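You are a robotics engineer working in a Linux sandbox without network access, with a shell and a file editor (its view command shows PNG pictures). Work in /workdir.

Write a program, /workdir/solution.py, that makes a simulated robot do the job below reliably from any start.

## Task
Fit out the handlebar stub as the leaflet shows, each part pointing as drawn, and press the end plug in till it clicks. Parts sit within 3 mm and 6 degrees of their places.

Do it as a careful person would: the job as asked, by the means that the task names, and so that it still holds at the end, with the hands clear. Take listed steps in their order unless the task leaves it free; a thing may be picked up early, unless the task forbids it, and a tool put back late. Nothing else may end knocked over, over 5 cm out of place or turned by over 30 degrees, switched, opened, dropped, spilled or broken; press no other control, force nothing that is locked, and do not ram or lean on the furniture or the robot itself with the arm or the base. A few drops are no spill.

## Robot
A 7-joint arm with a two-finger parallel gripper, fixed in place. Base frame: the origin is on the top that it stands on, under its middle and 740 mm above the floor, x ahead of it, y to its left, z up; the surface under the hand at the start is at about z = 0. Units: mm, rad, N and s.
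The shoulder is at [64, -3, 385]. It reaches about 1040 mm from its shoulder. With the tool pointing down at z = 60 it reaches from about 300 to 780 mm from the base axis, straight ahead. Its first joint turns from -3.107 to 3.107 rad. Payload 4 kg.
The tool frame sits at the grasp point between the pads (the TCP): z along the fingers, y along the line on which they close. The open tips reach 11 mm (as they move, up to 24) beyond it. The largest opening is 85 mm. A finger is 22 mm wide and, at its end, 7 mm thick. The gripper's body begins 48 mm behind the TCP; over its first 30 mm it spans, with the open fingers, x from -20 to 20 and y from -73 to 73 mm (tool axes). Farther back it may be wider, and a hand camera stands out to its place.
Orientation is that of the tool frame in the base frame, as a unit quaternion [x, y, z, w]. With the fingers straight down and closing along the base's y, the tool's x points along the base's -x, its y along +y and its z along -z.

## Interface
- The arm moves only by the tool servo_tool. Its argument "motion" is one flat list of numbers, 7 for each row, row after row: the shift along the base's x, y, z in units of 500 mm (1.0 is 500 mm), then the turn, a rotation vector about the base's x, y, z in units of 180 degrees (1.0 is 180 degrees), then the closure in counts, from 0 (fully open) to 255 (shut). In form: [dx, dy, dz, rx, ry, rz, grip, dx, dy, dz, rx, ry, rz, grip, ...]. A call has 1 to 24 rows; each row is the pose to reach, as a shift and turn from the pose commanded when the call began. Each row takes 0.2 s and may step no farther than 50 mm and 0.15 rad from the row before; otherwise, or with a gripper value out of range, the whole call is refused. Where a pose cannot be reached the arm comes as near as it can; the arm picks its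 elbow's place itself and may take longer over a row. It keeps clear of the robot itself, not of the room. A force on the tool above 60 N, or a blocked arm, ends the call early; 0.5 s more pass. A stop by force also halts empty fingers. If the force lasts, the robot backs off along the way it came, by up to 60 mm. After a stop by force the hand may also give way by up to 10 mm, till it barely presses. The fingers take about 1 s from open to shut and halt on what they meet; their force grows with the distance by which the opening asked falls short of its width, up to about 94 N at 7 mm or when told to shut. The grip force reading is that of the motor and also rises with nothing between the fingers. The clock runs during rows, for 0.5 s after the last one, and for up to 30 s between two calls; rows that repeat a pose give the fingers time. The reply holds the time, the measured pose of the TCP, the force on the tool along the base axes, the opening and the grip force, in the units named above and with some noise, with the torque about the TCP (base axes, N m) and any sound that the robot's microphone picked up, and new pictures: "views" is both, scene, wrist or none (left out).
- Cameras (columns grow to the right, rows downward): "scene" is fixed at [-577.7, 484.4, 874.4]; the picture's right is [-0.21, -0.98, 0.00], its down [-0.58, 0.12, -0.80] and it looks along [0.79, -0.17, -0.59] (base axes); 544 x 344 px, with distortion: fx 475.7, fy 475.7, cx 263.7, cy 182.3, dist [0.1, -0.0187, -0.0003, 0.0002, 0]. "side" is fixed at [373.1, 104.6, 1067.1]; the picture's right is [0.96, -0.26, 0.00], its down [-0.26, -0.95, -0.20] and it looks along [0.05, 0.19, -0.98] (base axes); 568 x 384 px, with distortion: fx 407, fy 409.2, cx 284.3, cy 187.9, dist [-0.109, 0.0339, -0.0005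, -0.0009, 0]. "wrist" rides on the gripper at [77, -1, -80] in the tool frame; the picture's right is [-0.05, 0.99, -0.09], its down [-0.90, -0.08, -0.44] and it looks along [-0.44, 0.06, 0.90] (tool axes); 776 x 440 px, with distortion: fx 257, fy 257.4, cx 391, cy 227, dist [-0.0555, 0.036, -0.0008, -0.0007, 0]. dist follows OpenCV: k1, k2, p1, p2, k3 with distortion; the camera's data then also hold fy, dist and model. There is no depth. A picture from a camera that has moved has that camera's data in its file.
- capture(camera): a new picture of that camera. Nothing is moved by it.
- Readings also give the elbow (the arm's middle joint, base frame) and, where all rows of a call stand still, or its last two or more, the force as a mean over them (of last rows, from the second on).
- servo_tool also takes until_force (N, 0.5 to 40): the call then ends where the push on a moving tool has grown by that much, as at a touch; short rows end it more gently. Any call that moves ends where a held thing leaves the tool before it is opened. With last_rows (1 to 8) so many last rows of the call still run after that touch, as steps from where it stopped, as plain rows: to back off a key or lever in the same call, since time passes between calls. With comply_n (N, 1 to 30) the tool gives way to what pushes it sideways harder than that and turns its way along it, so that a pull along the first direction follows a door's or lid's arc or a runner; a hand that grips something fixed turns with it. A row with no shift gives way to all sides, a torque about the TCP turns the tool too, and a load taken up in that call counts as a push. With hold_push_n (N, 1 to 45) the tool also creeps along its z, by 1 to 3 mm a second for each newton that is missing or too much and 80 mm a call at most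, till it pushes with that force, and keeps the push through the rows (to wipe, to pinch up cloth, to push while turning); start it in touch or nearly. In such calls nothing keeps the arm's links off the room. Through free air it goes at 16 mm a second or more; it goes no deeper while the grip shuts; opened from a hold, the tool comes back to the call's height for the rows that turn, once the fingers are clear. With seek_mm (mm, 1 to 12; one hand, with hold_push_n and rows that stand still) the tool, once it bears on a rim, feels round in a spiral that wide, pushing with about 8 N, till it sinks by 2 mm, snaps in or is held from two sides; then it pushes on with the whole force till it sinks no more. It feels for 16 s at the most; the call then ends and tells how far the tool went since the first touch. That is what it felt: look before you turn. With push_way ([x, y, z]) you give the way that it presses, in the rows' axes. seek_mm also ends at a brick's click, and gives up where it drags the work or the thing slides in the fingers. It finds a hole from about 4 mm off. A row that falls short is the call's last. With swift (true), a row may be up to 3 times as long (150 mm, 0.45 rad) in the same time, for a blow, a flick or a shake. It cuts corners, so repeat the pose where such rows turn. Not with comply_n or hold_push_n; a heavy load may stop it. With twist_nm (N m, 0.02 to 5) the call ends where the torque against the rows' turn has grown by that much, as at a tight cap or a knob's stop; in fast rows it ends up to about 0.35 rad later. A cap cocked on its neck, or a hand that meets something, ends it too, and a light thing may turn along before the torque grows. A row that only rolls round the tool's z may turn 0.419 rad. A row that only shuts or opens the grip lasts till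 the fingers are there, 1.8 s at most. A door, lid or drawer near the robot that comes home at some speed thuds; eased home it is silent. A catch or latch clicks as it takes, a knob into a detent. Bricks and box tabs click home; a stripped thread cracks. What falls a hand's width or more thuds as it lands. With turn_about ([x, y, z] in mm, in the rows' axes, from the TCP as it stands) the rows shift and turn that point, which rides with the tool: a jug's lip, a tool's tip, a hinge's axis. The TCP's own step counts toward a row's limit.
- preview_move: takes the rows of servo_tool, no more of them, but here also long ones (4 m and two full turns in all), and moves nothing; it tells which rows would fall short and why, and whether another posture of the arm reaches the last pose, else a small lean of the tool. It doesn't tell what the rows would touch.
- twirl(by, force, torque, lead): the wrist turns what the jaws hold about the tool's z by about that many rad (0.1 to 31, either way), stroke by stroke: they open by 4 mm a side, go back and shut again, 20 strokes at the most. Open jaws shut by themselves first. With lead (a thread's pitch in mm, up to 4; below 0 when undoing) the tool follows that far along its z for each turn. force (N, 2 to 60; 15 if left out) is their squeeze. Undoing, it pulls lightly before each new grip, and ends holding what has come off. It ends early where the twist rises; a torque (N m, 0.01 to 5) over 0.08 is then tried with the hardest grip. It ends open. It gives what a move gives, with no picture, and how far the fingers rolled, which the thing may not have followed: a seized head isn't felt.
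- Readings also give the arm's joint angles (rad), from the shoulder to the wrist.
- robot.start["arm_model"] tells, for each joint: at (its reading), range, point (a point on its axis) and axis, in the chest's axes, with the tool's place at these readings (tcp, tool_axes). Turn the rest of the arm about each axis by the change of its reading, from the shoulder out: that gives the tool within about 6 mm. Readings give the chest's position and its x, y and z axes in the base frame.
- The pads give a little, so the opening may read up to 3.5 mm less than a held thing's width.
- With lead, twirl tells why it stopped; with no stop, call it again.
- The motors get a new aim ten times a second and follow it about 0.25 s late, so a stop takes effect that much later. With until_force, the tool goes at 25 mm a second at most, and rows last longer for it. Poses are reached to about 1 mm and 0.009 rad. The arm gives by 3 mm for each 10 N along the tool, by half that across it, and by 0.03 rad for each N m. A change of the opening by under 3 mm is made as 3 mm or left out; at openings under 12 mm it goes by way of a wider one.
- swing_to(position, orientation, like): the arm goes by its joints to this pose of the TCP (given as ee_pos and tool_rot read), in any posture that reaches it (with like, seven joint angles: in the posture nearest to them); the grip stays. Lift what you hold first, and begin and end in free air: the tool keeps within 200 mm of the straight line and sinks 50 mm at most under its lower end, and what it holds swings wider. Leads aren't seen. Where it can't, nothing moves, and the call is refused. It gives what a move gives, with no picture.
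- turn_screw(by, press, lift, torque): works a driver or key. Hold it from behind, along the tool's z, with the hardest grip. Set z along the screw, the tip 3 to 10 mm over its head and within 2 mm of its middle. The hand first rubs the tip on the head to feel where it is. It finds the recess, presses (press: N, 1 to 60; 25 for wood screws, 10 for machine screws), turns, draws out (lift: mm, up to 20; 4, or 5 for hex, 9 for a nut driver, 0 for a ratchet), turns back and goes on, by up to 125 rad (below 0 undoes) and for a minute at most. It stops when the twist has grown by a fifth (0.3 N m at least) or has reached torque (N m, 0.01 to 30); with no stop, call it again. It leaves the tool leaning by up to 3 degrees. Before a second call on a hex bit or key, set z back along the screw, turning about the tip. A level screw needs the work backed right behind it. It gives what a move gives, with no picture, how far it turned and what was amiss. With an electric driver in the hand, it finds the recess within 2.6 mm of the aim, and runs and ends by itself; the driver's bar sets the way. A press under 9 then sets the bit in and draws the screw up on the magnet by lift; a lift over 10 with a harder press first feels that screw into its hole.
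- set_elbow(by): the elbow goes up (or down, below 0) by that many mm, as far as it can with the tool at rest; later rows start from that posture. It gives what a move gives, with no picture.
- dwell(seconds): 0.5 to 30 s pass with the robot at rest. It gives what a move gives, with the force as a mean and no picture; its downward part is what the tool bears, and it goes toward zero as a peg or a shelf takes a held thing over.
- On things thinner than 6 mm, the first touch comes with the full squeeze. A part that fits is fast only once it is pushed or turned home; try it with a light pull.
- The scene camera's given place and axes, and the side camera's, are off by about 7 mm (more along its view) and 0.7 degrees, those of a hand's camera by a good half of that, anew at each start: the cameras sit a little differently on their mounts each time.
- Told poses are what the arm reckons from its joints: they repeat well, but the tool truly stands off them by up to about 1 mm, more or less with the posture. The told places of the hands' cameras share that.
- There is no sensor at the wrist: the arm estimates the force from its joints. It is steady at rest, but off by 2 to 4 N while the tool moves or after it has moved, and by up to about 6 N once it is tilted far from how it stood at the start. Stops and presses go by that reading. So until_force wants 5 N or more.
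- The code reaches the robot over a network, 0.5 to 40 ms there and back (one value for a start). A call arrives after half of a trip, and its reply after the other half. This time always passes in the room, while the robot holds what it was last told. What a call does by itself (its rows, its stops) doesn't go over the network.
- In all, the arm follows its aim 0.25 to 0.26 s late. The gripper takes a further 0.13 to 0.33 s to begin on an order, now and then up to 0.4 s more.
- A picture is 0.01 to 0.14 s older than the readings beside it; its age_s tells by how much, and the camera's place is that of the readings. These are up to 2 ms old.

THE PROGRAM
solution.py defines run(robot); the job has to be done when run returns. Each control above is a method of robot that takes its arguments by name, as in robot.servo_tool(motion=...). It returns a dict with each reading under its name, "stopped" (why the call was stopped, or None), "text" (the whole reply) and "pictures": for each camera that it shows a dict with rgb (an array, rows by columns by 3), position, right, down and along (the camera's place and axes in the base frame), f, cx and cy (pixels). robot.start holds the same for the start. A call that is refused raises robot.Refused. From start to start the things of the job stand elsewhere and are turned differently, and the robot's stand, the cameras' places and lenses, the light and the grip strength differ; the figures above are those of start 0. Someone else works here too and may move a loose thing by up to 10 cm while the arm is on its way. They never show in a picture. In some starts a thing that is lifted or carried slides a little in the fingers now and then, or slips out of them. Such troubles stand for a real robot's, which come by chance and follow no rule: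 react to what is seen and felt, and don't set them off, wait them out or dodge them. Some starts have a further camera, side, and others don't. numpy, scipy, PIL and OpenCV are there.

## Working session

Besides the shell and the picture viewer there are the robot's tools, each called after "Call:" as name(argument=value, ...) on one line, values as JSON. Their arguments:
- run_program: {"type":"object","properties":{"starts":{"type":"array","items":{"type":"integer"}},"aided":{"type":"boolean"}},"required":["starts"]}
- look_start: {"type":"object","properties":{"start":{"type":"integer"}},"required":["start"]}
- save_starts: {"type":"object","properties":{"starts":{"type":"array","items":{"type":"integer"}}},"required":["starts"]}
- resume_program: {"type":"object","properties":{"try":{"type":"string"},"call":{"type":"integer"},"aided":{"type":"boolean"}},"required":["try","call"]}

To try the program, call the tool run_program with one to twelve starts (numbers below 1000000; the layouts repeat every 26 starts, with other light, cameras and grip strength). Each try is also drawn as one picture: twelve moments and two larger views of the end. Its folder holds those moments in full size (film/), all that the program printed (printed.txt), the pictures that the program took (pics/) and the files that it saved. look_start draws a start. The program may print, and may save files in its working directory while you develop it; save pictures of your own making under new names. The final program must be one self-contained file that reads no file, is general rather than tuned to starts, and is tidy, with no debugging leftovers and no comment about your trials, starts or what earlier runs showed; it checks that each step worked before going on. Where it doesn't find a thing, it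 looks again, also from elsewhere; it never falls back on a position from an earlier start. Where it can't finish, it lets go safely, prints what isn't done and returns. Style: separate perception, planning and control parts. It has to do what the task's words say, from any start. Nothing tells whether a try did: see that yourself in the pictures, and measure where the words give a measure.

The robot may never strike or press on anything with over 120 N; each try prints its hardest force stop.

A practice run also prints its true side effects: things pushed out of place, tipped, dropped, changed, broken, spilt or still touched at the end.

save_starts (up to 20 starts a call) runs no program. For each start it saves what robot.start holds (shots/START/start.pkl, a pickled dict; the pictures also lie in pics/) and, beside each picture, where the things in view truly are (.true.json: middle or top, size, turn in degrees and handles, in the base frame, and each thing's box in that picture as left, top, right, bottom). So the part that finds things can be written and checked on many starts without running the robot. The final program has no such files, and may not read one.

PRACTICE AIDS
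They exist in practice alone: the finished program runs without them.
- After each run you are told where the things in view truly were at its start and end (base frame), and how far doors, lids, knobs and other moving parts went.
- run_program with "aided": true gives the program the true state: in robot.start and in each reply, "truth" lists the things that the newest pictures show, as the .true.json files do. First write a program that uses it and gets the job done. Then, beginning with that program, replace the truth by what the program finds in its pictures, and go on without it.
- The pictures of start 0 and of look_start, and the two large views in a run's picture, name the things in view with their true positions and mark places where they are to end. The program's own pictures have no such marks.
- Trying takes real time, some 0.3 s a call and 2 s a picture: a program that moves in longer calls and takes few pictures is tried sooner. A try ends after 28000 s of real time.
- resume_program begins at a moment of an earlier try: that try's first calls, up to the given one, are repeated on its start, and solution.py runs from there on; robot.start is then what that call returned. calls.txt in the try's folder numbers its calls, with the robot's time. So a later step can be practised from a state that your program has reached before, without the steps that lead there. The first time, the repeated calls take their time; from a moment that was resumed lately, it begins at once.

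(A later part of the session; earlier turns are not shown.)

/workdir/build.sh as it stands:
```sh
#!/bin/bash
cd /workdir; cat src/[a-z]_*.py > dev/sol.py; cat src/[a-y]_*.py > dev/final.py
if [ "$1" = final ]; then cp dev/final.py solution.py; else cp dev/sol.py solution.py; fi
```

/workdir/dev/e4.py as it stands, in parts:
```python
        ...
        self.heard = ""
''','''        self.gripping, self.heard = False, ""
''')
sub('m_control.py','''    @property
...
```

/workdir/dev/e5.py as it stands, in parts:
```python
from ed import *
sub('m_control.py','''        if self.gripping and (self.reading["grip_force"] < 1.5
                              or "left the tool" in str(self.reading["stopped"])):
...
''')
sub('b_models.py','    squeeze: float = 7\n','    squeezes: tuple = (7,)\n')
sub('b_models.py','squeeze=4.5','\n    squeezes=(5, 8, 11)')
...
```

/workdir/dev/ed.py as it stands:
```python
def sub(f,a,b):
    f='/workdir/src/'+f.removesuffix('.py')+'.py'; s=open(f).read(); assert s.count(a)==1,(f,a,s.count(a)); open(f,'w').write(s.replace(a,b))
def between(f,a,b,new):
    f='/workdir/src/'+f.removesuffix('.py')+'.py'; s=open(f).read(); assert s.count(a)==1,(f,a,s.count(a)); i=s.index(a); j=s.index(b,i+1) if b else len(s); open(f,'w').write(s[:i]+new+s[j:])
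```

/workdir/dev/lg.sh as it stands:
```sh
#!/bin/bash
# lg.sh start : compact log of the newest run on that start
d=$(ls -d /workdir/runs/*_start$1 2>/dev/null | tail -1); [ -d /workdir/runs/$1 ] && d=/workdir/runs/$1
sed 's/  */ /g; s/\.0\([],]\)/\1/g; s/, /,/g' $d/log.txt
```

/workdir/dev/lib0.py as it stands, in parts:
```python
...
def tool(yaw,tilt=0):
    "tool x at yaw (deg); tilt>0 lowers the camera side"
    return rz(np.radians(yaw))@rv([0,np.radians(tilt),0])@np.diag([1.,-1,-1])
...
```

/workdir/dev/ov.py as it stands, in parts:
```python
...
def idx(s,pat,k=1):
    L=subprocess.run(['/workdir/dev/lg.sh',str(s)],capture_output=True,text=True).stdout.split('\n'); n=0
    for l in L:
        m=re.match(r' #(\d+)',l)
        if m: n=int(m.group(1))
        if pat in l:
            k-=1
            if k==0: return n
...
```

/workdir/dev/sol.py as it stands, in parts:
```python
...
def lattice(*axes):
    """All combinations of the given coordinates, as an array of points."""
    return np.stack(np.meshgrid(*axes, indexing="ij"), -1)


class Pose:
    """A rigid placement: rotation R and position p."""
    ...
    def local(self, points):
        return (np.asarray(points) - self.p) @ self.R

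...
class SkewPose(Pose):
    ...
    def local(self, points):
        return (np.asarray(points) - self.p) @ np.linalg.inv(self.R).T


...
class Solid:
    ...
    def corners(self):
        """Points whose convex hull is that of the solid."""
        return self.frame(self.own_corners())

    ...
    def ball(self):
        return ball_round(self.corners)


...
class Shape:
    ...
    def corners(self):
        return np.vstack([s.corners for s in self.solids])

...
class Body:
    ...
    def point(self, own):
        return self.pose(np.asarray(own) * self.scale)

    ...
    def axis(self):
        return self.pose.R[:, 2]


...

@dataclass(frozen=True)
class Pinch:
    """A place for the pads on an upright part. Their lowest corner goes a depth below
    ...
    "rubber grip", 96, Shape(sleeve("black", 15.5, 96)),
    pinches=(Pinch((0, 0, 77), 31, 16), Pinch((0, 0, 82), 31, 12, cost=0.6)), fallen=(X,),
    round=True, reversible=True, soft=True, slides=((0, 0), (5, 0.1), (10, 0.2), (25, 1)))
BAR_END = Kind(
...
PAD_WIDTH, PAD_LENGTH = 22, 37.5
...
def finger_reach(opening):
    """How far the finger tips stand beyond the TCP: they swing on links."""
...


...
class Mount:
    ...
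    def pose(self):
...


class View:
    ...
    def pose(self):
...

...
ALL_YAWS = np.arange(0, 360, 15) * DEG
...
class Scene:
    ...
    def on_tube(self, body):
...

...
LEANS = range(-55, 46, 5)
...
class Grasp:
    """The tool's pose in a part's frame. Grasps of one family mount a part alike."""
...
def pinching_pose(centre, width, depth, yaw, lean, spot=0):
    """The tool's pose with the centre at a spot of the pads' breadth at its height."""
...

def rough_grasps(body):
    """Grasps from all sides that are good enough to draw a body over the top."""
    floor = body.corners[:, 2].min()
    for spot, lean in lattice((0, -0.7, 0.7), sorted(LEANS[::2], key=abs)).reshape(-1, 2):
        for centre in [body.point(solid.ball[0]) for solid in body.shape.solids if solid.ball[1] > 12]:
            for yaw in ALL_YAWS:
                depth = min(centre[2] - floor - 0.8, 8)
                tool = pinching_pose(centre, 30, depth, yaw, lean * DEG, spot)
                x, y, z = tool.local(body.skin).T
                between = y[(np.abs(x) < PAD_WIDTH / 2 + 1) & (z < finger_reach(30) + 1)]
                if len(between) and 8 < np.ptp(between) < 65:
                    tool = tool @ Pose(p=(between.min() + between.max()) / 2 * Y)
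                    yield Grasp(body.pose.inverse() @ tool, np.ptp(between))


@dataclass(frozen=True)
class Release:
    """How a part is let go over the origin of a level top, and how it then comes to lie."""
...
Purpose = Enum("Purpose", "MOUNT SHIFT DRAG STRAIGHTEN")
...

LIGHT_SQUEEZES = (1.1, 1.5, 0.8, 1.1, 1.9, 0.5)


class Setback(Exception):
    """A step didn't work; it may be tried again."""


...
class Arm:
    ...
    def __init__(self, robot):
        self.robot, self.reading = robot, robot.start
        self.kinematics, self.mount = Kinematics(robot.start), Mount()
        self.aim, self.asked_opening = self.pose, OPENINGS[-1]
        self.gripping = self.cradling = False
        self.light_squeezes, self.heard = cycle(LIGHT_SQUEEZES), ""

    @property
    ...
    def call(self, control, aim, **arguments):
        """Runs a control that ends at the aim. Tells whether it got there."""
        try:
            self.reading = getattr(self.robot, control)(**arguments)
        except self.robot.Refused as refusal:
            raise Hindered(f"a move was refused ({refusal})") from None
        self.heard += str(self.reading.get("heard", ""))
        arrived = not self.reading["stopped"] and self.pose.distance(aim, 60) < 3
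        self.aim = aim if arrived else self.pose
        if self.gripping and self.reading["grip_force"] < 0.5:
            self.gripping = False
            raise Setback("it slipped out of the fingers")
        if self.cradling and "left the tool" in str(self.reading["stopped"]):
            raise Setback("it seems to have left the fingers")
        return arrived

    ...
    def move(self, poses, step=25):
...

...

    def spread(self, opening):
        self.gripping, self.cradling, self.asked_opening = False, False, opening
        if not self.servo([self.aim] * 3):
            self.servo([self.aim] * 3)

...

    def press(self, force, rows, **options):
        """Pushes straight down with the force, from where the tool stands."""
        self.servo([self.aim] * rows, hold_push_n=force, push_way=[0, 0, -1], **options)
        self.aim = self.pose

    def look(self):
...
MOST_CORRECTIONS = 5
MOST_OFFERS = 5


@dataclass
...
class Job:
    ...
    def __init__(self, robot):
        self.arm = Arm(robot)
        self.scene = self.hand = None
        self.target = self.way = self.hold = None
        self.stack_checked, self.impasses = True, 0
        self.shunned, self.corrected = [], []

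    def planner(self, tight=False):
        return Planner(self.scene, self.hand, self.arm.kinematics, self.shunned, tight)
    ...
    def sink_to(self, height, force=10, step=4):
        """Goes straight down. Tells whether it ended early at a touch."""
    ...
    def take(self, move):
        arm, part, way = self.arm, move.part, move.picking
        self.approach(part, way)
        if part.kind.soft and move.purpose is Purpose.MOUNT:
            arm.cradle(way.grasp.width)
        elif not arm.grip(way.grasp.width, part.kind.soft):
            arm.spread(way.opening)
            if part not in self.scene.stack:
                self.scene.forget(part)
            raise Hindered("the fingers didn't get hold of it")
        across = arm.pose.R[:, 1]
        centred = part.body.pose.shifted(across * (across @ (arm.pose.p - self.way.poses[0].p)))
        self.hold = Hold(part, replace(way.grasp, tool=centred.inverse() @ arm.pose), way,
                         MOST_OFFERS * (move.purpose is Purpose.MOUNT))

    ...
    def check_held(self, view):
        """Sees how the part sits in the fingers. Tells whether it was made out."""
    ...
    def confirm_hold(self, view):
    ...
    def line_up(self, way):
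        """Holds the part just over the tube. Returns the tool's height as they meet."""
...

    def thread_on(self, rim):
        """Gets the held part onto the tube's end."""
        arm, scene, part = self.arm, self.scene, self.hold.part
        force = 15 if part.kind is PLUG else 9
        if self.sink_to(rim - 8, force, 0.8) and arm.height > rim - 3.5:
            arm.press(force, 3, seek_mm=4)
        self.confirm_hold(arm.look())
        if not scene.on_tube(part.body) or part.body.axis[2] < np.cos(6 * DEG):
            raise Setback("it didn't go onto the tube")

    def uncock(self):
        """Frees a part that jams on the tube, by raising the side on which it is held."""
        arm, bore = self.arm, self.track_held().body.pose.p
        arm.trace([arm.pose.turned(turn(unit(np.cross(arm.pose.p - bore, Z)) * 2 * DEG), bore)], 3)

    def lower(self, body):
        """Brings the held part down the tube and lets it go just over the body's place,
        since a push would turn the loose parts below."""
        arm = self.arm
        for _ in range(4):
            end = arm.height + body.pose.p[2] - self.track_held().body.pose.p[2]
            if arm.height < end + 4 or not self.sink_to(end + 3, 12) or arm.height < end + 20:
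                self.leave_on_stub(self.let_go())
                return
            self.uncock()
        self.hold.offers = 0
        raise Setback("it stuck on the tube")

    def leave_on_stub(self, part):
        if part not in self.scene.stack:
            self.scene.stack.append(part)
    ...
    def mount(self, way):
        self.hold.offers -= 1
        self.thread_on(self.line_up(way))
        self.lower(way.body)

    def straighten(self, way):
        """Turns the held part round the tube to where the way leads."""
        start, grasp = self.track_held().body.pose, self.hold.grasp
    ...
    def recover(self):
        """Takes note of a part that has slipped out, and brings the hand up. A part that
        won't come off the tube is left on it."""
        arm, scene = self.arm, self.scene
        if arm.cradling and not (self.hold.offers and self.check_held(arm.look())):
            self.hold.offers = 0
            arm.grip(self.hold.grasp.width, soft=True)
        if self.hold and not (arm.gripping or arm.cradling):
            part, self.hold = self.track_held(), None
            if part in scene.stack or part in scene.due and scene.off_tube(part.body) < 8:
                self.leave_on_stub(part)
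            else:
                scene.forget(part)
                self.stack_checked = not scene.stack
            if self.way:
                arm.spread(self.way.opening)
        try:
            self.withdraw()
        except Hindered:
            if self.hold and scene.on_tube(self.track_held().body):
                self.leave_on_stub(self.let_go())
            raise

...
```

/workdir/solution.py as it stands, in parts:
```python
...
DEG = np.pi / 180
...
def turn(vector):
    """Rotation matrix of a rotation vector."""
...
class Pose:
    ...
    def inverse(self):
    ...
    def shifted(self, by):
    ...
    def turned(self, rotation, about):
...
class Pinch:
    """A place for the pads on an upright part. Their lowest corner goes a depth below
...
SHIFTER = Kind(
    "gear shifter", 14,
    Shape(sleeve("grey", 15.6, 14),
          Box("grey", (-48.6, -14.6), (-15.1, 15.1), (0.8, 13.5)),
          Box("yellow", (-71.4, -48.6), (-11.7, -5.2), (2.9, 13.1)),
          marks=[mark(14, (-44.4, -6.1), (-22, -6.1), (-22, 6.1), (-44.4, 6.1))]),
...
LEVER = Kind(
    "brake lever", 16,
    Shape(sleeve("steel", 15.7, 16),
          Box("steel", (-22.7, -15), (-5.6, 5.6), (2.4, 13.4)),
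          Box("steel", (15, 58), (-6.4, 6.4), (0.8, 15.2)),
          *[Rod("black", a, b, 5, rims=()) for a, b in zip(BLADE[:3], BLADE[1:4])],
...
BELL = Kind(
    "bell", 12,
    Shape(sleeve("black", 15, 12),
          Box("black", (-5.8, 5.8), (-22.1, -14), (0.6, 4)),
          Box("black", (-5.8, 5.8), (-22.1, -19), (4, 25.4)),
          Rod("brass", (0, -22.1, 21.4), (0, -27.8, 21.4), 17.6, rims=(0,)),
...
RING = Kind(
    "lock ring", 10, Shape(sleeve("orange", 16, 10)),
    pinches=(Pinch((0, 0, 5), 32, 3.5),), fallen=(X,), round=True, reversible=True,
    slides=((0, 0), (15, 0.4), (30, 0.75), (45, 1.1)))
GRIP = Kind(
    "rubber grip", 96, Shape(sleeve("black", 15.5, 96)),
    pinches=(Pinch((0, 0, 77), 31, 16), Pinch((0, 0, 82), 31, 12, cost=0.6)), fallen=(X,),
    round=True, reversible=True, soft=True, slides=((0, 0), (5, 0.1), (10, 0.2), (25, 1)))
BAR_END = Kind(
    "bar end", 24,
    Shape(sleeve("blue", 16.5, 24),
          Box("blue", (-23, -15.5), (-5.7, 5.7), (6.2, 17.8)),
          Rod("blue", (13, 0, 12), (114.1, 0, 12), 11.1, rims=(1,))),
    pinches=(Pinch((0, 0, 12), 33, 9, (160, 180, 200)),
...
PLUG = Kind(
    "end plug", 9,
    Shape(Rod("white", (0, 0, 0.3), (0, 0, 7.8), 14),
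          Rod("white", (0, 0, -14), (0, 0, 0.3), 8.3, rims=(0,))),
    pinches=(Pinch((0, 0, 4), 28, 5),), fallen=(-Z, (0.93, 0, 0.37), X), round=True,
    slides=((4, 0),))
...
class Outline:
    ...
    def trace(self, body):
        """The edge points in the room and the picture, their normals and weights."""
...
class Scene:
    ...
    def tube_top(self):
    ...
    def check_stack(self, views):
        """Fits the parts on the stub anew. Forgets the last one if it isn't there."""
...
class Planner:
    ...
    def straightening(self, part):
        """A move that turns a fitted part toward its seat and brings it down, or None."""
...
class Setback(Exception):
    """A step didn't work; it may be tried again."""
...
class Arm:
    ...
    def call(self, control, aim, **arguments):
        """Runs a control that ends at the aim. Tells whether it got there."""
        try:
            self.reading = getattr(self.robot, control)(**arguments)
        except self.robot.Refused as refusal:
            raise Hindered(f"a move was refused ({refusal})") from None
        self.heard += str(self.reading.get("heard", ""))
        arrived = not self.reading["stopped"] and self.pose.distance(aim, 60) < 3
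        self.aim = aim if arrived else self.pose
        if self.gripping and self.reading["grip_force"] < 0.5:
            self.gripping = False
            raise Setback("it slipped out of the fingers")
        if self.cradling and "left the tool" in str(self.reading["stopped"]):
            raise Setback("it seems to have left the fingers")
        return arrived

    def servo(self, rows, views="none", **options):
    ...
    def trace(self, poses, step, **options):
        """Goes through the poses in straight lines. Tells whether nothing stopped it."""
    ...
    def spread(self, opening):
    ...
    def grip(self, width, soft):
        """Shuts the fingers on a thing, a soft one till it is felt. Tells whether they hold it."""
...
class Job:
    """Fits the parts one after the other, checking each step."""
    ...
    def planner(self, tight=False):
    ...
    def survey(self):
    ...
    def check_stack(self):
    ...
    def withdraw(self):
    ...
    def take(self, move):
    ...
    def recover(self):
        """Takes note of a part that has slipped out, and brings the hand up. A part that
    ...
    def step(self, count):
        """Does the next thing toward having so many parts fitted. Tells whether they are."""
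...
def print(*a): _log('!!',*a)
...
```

```bash
cd /workdir && cat > dev/x_grip10.py <<'E'

MODES=((6.3,3.1,-1),(4.5,1.4),(6.3,3.1,-1),(4.5,1.4),(6.3,3.1,-1),(4.5,1.4),(5.7,2.6,-1),(4.8,1.7))
LEAFLET_ORDER=(GRIP,SHIFTER,LEVER,BELL,RING,RING,BAR_END,PLUG)
object.__setattr__(GRIP,'pinches',(Pinch((0,0,79),31,15),))
object.__setattr__(GRIP,'slides',((80,0),))
def _only(self):
    self.survey(); sc=self.scene; arm=self.arm; n=[0]
    def thread(rim):
        W=self.hold.grasp.width; mode=MODES[n[0]]; n[0]+=1; T=[]; arm.cradling=False
        p=arm.aim.shifted((rim-arm.aim.p[2])*Z); c=p@self.hold.grasp.tool.inverse()
        def at(z,t): return p.turned(turn(Z*t*DEG),c.p).shifted(z*Z)
        def note(a):
            t=[t for t in arm.reading['truth'] if 'grip' in t['name']][0]
            T.append(f"{a}:{W-arm.opening:.1f}/{arm.reading['grip_force']:.0f}/z{t['centre'][2]-48*sc.stub.scale-sc.tube_top[2]:.0f}/t{min(t['tilt'],180-t['tilt'])}{arm.reading.get('heard','')}".replace(' ',''))
        note('air'); arm.trace([at(-1.5,0)],1); note('rest'); z=-1.5
        for sq in mode:
            if arm.reading['grip_force']>6 and W-arm.opening<1.3: break
            if sq>5: continue
            arm.asked_opening=W-sq
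            for k in range(1+(0<sq<4)):
                rows=[]
                for s in (.5,1,.5,0,-.5,-1,-.5,0): z-=0.4; rows.append(at(z,s*15*(sq>0)))
                arm.servo(rows); note(sq)
        print('TRY',*T)
        self.hold.offers=0; arm.grip(W,True); raise Setback('next')
    self.thread_on=thread
    def cradle(w): arm.spread(w-MODES[n[0]][0]); arm.cradling=True
    self.arm.cradle=cradle
    for _ in range(40):
        try:
            if n[0]>=len(MODES) and not self.hold: break
            self.recover()
            if not self.stack_checked: self.check_stack()
            if sc.stack:
                m=self.planner().straightening(sc.stack[0]); self.take(m); sc.stack.pop(); self.withdraw()
            else: self.step(1)
        except Impasse: break
        except Setback as e:
            print(e)
    self.recover()
Job.run=_only
E
./build.sh; cat dev/x_grip10.py >> solution.py; python -c "
from solution import *"; dev/lg.sh 035_start19 | grep -B9 "isn't in the" | cut -c1-200
```

```text
 #39 95s servo 1r [0,0,0] -> [592.7,193.8,73.6] F [0,0,-2] w 50.4 0.1 PIC 
 follow top rubber grip d [0,0.1,0.2] rot [-0,0,-0] sup 0.68>0.68 | err [-0.4,-0.7,0.4] yaw 0.0 tilt 0/0
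 #40 97s servo 3r [0,0,0] -> [592.9,193.8,73.9] F [0,0,-1] w 29.6 1.7 
 #41 101s servo 20r [0.1,0.3,288] -> [592.6,194.4,361.9] F [-0,-2,-0] w 29.2 0.0 thud 
 #42 104s swing -> [539.1,228.7,366.1] F [0,-2,-1] w 29.2 0.0 
 #43 107s swing -> [485.6,261.9,361.4] F [-0,0,-1] w 29.2 0.1 
 #44 108s servo 4r [0,0,-35] -> [485.2,262,326.1] F [-0,-1,-0] w 29.2 0.0 
 #45 109s servo 1r [0,0,0] -> [485.1,262,326] F [-0,-1,-0] w 29.2 0.0 PIC 
 follow hand rubber grip LOST d [0,0,0] rot [0,0,0] sup 0.11>0.11 | err [-71.3,-36.1,286.5] yaw 0.0 tilt 0/90
!! it isn't in the fingers as it was taken
```

Call:
run_program(starts=[10,8,19,18], aided=true)

```text
start 10: the program ran to its end; ended at 881 s after 395 calls; force stops 0; side effects: none; picture: runs/036_start10/film.png
truly, at the start (base frame, mm): gear shifter middle [393.0, 158.0, 3.0], turned 2.0 degrees; brake lever middle [206.0, 405.0, 48.0], turned 97.0 degrees; brass bell middle [670.0, 459.0, 15.0], turned -60.0 degrees; lock ring middle [376.0, 457.0, 1.0], turned -9.0 degrees; rubber grip middle [318.0, 259.0, 44.0], turned -92.0 degrees; lock ring middle [491.0, 414.0, 1.0], turned -39.0 degrees; blue bar end middle [704.0, 301.0, 7.0], turned -62.0 degrees; end plug middle [331.0, 184.0, 7.0], turned 73.0 degrees
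truly, at the end (base frame, mm):

start 8: the program ran to its end; ended at 1346 s after 589 calls; force stops 0; side effects: none; picture: runs/036_start8/film.png
truly, at the start (base frame, mm): gear shifter middle [571.0, 126.0, 6.0], turned -112.0 degrees; brake lever middle [515.0, 429.0, 53.0], turned 165.0 degrees; brass bell middle [673.0, 349.0, 19.0], turned -68.0 degrees; lock ring middle [409.0, 79.0, 4.0], turned 85.0 degrees; rubber grip middle [394.0, 207.0, 48.0], turned -64.0 degrees; lock ring middle [598.0, 257.0, 4.0], turned 67.0 degrees; blue bar end middle [344.0, 353.0, 11.0], turned -85.0 degrees; end plug middle [697.0, 160.0, 11.0], turned 95.0 degrees; brass thumb nut middle [178.0, 266.0, 102.0], turned -1.0 degrees; clamping flange middle [178.0, 266.0, 90.0], turned -1.0 degrees; felt wheel middle [178.0, 266.0, 78.0], turned -1.0 degrees; worn wheel middle [178.0, 266.0, 61.0], turned -1.0 degrees; handlebar leaflet middle [641.0, 576.0, 132.0], turned -3.0 degrees
truly, at the end (base frame, mm): gear shifter middle [571.0, 126.0, 6.0], turned -112.0 degrees; brake lever middle [515.0, 430.0, 53.0], turned 166.0 degrees; brass bell middle [673.0, 349.0, 19.0], turned -68.0 degrees; lock ring middle [409.0, 79.0, 4.0], turned 85.0 degrees; rubber grip middle [569.0, -11.0, 48.0], turned -22.0 degrees; lock ring middle [597.0, 256.0, 4.0], turned 65.0 degrees; blue bar end middle [344.0, 353.0, 11.0], turned -85.0 degrees; end plug middle [697.0, 160.0, 11.0], turned 95.0 degrees

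start 19: the program ran to its end; ended at 1238 s after 568 calls; force stops 0; side effects: none; picture: runs/036_start19/film.png
truly, at the start (base frame, mm): gear shifter middle [438.0, 400.0, 2.0], turned 114.0 degrees; brake lever middle [481.0, 175.0, 50.0], turned 28.0 degrees; brass bell middle [684.0, 324.0, 16.0], turned 137.0 degrees; lock ring middle [555.0, 349.0, 0.0], turned 23.0 degrees; rubber grip middle [593.0, 193.0, 45.0], turned 165.0 degrees; lock ring middle [521.0, 108.0, 0.0], turned -130.0 degrees; blue bar end middle [327.0, 268.0, 7.0], turned -134.0 degrees; end plug middle [660.0, 201.0, 7.0], turned -128.0 degrees; brass thumb nut middle [196.0, 236.0, 106.0], turned 3.0 degrees; clamping flange middle [196.0, 236.0, 93.0], turned 3.0 degrees; felt wheel middle [196.0, 236.0, 79.0], turned 3.0 degrees; worn wheel middle [196.0, 236.0, 61.0], turned 3.0 degrees; handlebar leaflet middle [564.0, 570.0, 121.0], turned 2.0 degrees; arbor shaft middle [196.0, 236.0, 58.0], turned 3.0 degrees
truly, at the end (base frame, mm): gear shifter middle [438.0, 400.0, 2.0], turned 114.0 degrees; brake lever middle [479.0, 170.0, 50.0], turned 20.0 degrees; brass bell middle [684.0, 324.0, 16.0], turned 137.0 degrees; lock ring middle [555.0, 349.0, 0.0], turned 23.0 degrees; rubber grip middle [575.0, -27.0, 45.0], turned 77.0 degrees; lock ring middle [521.0, 108.0, 0.0], turned -130.0 degrees; blue bar end middle [327.0, 268.0, 7.0], turned -134.0 degrees; end plug middle [660.0, 201.0, 7.0], turned -128.0 degrees

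start 18: the program ran to its end; ended at 1576 s after 675 calls; force stops 0; side effects: none; picture: runs/036_start18/film.png
truly, at the start (base frame, mm): gear shifter middle [429.0, 142.0, -3.0], turned 25.0 degrees; brake lever middle [662.0, 149.0, 42.0], turned 164.0 degrees; brass bell middle [537.0, 269.0, 10.0], turned 21.0 degrees; lock ring middle [704.0, 386.0, -4.0], turned 11.0 degrees; rubber grip middle [342.0, 249.0, 37.0], turned 107.0 degrees; lock ring middle [338.0, 328.0, -4.0], turned -78.0 degrees; blue bar end middle [800.0, 218.0, 2.0], turned -53.0 degrees; end plug middle [296.0, 67.0, 2.0], turned 56.0 degrees; brass thumb nut middle [169.0, 229.0, 103.0], turned 2.0 degrees; clamping flange middle [169.0, 229.0, 89.0], turned 2.0 degrees; felt wheel middle [169.0, 229.0, 76.0], turned 2.0 degrees
truly, at the end (base frame, mm): gear shifter middle [429.0, 142.0, -3.0], turned 24.0 degrees; brake lever middle [567.0, 17.0, 42.0], turned 60.0 degrees; brass bell middle [537.0, 269.0, 10.0], turned 21.0 degrees; lock ring middle [704.0, 386.0, -4.0], turned 11.0 degrees; rubber grip middle [681.0, 164.0, 37.0], turned 180.0 degrees; lock ring middle [338.0, 328.0, -4.0], turned -78.0 degrees; blue bar end middle [841.0, 238.0, 2.0], turned -81.0 degrees; end plug middle [428.0, -22.0, 2.0], turned 87.0 degrees
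```

```bash
cd /workdir && for r in 10 8 19 18; do echo == $r; dev/lg.sh $r | grep '!!' | grep -v next | cut -c1-420; done
```

```text
== 10
!! TRY air:5.8/4/z4/t0 rest:5.8/4/z0/t0 3.1:2.5/2/z-1/t2 3.1:2.5/1/z-1/t2 -1:-1.0/0/z-5/t8
!! it slipped out of the fingers
!! TRY air:4.2/3/z3/t0 rest:4.2/2/z0/t0 4.5:4.2/2/z0/t1 1.4:1.0/1/z-3/t0 1.4:1.0/2/z-13/t1
!! it slipped out of the fingers
!! it slid in the fingers
!! it seems to have left the fingers
!! TRY air:6.2/4/z4/t0 rest:6.2/4/z0/t1 3.1:3.0/0/z-1/t2 3.1:2.5/2/z-1/t2 -1:-1.0/0/z-5/t14
!! it slid in the fingers
!! TRY air:4.2/2/z4/t0 rest:4.2/2/z0/t0 4.5:4.2/3/z0/t0 1.4:1.0/2/z-11/t2 1.4:1.0/1/z-16/t0
!! it slipped out of the fingers
!! it seems to have left the fingers
!! ~~~~~~~~~^^^
== 8
!! TRY air:4.9/4/z5/t0 rest:4.0/4/z-0/t0 3.1:4.4/4/z-0/t0 3.1:4.9/4/z-0/t0 -1:-1.2/0/z-10/t3
!! it slipped out of the fingers
!! it slid in the fingers
!! TRY air:3.2/2/z8/t2 rest:3.2/3/z2/t2 4.5:3.2/3/z-0/t3 1.4:0.4/0/z-242/t90thud 1.4:0.4/0/z-242/t90
!! the fingers didn't get hold of it
!! TRY air:4.9/4/z5/t0 rest:4.4/5/z-0/t0 3.1:4.4/5/z-0/t0 3.1:2.3/1/z-0/t1 -1:-0.7/0/z-187/t0
!! it slid in the fingers
!! it seems to have left the fingers
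!! it seems to have left the fingers
!! TRY air:3.6/2/z5/t0 rest:3.6/2/z-0/t0 4.5:3.6/2/z-0/t1 1.4:0.8/0/z-187/t0 1.4:0.8/0/z-187/t0
!! it slid in the fingers
!! TRY air:4.9/3/z5/t0 rest:4.9/4/z1/t0 3.1:4.4/5/z-0/t0 3.1:4.9/3/z-0/t1 -1:-1.2/0/z-5/t13
!! it slipped out of the fingers
!! TRY air:3.6/3/z5/t0 rest:3.2/4/z-0/t0 4.5:3.6/3/z-0/t0 1.4:0.8/8/z-34/t0 1.4:0.8/8/z-38/t0
!! TRY air:4.4/3/z5/t0 rest:4.4/3/z1/t0 2.6:0.8/5/z-4/t5 2.6:0.8/5/z-6/t5 -1:-1.2/0/z-7/t5
!! it slipped out of the fingers
!! TRY air:3.6/2/z4/t0 rest:3.2/3/z-0/t0 4.8:4.4/3/z-0/t0 1.7:1.6/2/z-4/t6 1.7:1.2/1/z-5/t5
!! it slipped out of the fingers
== 19
!! TRY air:6.0/3/z4/t1 rest:6.0/3/z1/t0 3.1:2.8/1/z-0/t0 3.1:2.8/1/z-0/t1 -1:-0.7/0/z-5/t14
!! it slipped out of the fingers
!! TRY air:4.5/3/z4/t1 rest:3.9/2/z1/t1 4.5:3.9/2/z1/t1 1.4:0.8/4/z-2/t5 1.4:0.0/7/z-7/t4
!! it slid in the fingers
!! TRY air:5.6/3/z4/t0 rest:5.6/2/z1/t0 3.1:2.4/1/z-0/t3 3.1:2.4/3/z-1/t4 -1:-1.3/0/z-252/t90thud,thud
!! it slipped out of the fingers
!! it slipped out of the fingers
!! it seems to have left the fingers
!! TRY air:4.5/2/z3/t1 rest:3.9/3/z-0/t1 4.5:4.5/2/z1/t1 1.4:0.0/9/z-4/t5 1.4:0.0/8/z-6/t5
!! it slid in the fingers
!! TRY air:6.4/2/z5/t0 rest:6.4/3/z1/t0 3.1:3.2/0/z-0/t1 3.1:0.8/18/z-2/t1
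!! it slid in the fingers
!! it slipped out of the fingers
!! TRY air:3.6/2/z3/t1 rest:3.9/3/z-0/t1 4.5:3.6/1/z-0/t1 1.4:1.2/0/z-4/t8 1.4:0.8/26/z-4/t9
!! it slid in the fingers
!! TRY air:5.2/2/z5/t1 rest:5.2/3/z1/t1 2.6:1.2/6/z-1/t5 2.6:1.2/8/z-4/t4
!! it slid in the fingers
!! TRY air:4.9/2/z2/t1 rest:4.9/2/z1/t1 4.8:4.5/3/z1/t1 1.7:1.2/3/z-4/t3 1.7:1.6/3/z-9/t2
!! it slipped out of the fingers
!! it slid in the fingers
== 18
!! TRY air:5.9/2/z4/t0 rest:5.9/2/z1/t0 3.1:2.1/4/z-1/t1 3.1:0.4/8/z-3/t0
!! TRY air:4.4/2/z4/t0 rest:3.2/5/z0/t0 4.5:3.2/6/z0/t1 1.4:0.4/5/z-7/t2 1.4:0.4/6/z-8/t1
!! it slipped out of the fingers
!! it seems to have left the fingers
!! things aren't where they were
!! it slid in the fingers
!! TRY air:8.8/2/z3/t1 rest:8.8/3/z1/t1 3.1:2.4/3/z0/t1 3.1:-0.0/10/z-2/t2
!! TRY air:4.4/1/z4/t0 rest:4.4/2/z1/t0 4.5:4.0/2/z0/t2 1.4:0.4/3/z-3/t4 1.4:0.8/2/z-4/t5
!! it slipped out of the fingers
!! it slipped out of the fingers
!! it seems to have left the fingers
!! TRY air:5.9/2/z5/t1 rest:5.9/2/z1/t1 3.1:1.7/6/z-1/t8 3.1:0.4/8/z-3/t11
!! it slipped out of the fingers
!! it seems to have left the fingers
!! TRY air:4.4/1/z5/t0 rest:3.2/3/z0/t0 4.5:3.2/5/z0/t2 1.4:0.4/6/z-5/t3 1.4:0.4/5/z-7/t4
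!! it slid in the fingers
!! TRY air:5.2/2/z4/t0 rest:4.8/3/z0/t1 2.6:-2.8/1/z-3/t1 2.6:1.1/5/z-7/t1 -1:-1.6/0/z-178/t0
!! it slipped out of the fingers
!! TRY air:4.4/1/z5/t1 rest:4.4/1/z1/t1 4.8:3.2/6/z0/t1 1.7:3.2/5/z0/t2 1.7:3.2/6/z0/t3
```

```bash
cd /workdir && dev/lg.sh 036_start10 | tail -12 | cut -c1-160; python - <<'E'
import sys; sys.path.insert(0,'/workdir/dev')
from ed import *
sub('m_control','''        self.gripping = self.cradling = False
        self.light_squeezes, self.heard = cycle(LIGHT_SQUEEZES), ""
''','''        self.gripping, self.heard = False, ""
''')
sub('m_control','''LIGHT_SQUEEZES = (1.1, 1.5, 0.8, 1.1, 1.9, 0.5)


class Setback(Exception):''','''class Setback(Exception):''')
sub('m_control','''        if self.cradling and "left the tool" in str(self.reading["stopped"]):
            raise Setback("it seems to have left the fingers")
''','')
between('m_control','''    def spread(self''','''    def press(self''','''    def ease(self, opening):
        """Has the fingers go to an opening during the next move."""
        self.gripping, self.asked_opening = False, opening

    def spread(self, opening):
        self.ease(opening)
        if not self.servo([self.aim] * 3):
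            self.servo([self.aim] * 3)

    def grip(self, width, soft):
        """Shuts the fingers on a thing, a soft one till it is felt. Tells whether they hold it."""
        for squeeze in (5, 8.5, 13, 18) if soft else (7,):
            if not self.gripping:
                self.spread(width - squeeze)
                self.gripping = self.reading["grip_force"] > 1.8 and self.opening < width + 4
        return self.gripping

    def wring(self, centre, depth):
        """Sinks by a depth while turning to and fro round the vertical through a centre."""
        sways = 7.5 * DEG * np.array([1, 2, 1, 0, -1, -2, -1, 0])
        self.servo([self.aim.turned(turn(Z * sway), centre).shifted(-depth * i / len(sways) * Z)
                    for i, sway in enumerate(sways, 1)])

''')
sub('p_job','''        if part.kind.soft and move.purpose is Purpose.MOUNT:
            arm.cradle(way.grasp.width)
        elif not arm.grip(way.grasp.width, part.kind.soft):
''','''        if not arm.grip(way.grasp.width, part.kind.soft):
''')
sub('p_job','''        if arm.cradling and not (self.hold.offers and self.check_held(arm.look())):
            self.hold.offers = 0
            arm.grip(self.hold.grasp.width, soft=True)
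        if self.hold and not (arm.gripping or arm.cradling):
''','''        if self.hold and self.hold.part.kind.soft:
            arm.grip(self.hold.grasp.width, soft=True)
        if self.hold and not arm.gripping:
''')
between('p_job','''    def thread_on(self''','''    def uncock(self''','''    def thread_on(self, rim):
        """Gets the held part onto the tube's end."""
        arm, force = self.arm, 15 if self.hold.part.kind is PLUG else 9
        if self.sink_to(rim - 8, force, 0.8) and arm.height > rim - 3.5:
            arm.press(force, 3, seek_mm=4)
        self.confirm_hold(arm.look())

    def coax_on(self, rim):
        """Wrings a soft part onto the tube's end. If the tube can't open its flattened bore,
        the fingers ease till it is just round; they do so in one step, from well below."""
        arm, scene, hold, width = self.arm, self.scene, self.hold, self.hold.grasp.width
        hold.offers = max(0, hold.offers - 2)
        self.sink_to(rim - 1, 9, 0.8)
        arm.wring(scene.tube_top, 2.5)
        if arm.opening < width - 1.6:
            if arm.opening > width - 4.6:
                arm.spread(width - 8)
            arm.ease(width - next(self.light_squeezes))
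        for _ in range(3):
            arm.wring(scene.tube_top, 3.2)
            self.confirm_hold(arm.look())
            mouth = hold.part.body.pose.p
            arm.trace([Pose(self.way.body.pose.R, mouth) @ hold.grasp.tool], 3)
            if mouth[2] < scene.tube_top[2] - 8:
                break
        if not arm.grip(width, soft=True):
            raise Setback("it slipped out of the fingers")
        self.thread_on(arm.height + 2)

''')
sub('p_job','''        self.hold.offers -= 1
        self.thread_on(self.line_up(way))
''','''        self.hold.offers -= 1
        part, rim = self.hold.part, self.line_up(way)
        (self.coax_on if part.kind.soft else self.thread_on)(rim)
        if not self.scene.on_tube(part.body) or part.body.axis[2] < np.cos(6 * DEG):
            raise Setback("it didn't go onto the tube")
''')
sub('p_job','''        self.shunned, self.corrected = [], []
''','''        self.shunned, self.corrected = [], []
        self.light_squeezes = cycle(LIGHT_SQUEEZES)
''')
sub('p_job','''MOST_OFFERS = 5
''','''MOST_OFFERS = 5
LIGHT_SQUEEZES = (1.6, 1.2, 1.4, 0.9)
''')
sub('b_models','''    pinches=(Pinch((0, 0, 77), 31, 16), Pinch((0, 0, 82), 31, 12, cost=0.6)), fallen=(X,),
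    round=True, reversible=True, soft=True, slides=((0, 0), (5, 0.1), (10, 0.2), (25, 1)))''',
'''    pinches=(Pinch((0, 0, 82), 31, 13),), fallen=(X,), round=True, reversible=True, soft=True,
    slides=((0, 0), (5, 0.1), (15, 0.4), (30, 1)))''')
between('h_plan','''def rough_grasps(body):''','''@dataclass(frozen=True)
class Release''','''def rough_grasps(body):
    """Grasps from all sides that are good enough to draw a body over the top, the best first."""
    floor, found = body.corners[:, 2].min(), []
    for centre in [body.point(solid.ball[0]) for solid in body.shape.solids if solid.ball[1] > 12]:
        for spot, lean, yaw in lattice((0, -0.7, 0.7), LEANS[::2], ALL_YAWS).reshape(-1, 3):
            tool = pinching_pose(centre, 30, min(centre[2] - floor - 0.8, 8), yaw, lean * DEG, spot)
            x, y, z = tool.local(body.skin).T
            between = y[(np.abs(x) < PAD_WIDTH / 2 + 1) & (z < finger_reach(30) + 1)]
            width = np.ptp(between) if len(between) else 0
            if 8 < width < 65:
                tool = tool @ Pose(p=(between.min() + width / 2) * Y)
                found.append(Grasp(body.pose.inverse() @ tool, width,
                                   max(0, width - 33) / 8 + abs(lean) / 60 + 2 * abs(spot)))
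    return sorted(found, key=lambda grasp: grasp.cost)


''')
E
```

```text
 File "solution.py",line 2293,in mount
 self.thread_on(self.line_up(way))
 ~~~~~~~~~~~~~~^^^^^^^^^^^^^^^^^^^
 File "solution.py",line 2530,in thread
 arm.servo(rows); note(sq)
 ~~~~^^^^
 File "solution.py",line 2520,in note
 t=[t for t in arm.reading['truth'] if 'grip' in t['name']][0]
 ~~~~~~~~~~~~~~~~~~~~~~~~~~~~~~~~~~~~~~~~~~~~~~~~~~~~~~~~^^^
IndexError: list index out of range

MB 589 cpu 77
```

```bash
cd /workdir && ./build.sh && python -c "import solution" && wc -l src/*.py && cat build.sh && cat dev/x_grip.py
```

```text
   448 src/a_geometry.py
   232 src/b_models.py
   231 src/c_vision.py
   148 src/d_find.py
    46 src/e_relief.py
   227 src/f_scene.py
   547 src/h_plan.py
   138 src/m_control.py
   442 src/p_job.py
    68 src/z_debug.py
  2527 total
#!/bin/bash
cd /workdir; cat src/[a-z]_*.py > dev/sol.py; cat src/[a-y]_*.py > dev/final.py
if [ "$1" = final ]; then cp dev/final.py solution.py; else cp dev/sol.py solution.py; fi

def _only(self):
    self.survey(); sc=self.scene
    for p in sc.parts[:4]: sc.stack.append(p); p.body=sc.seat(p)
    for _ in range(8):
        try:
            self.stack_checked=True
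            if len(sc.stack)<5: self.step(5)
        except Setback as e: print(e)
    self.recover()
Job.run=_only
```

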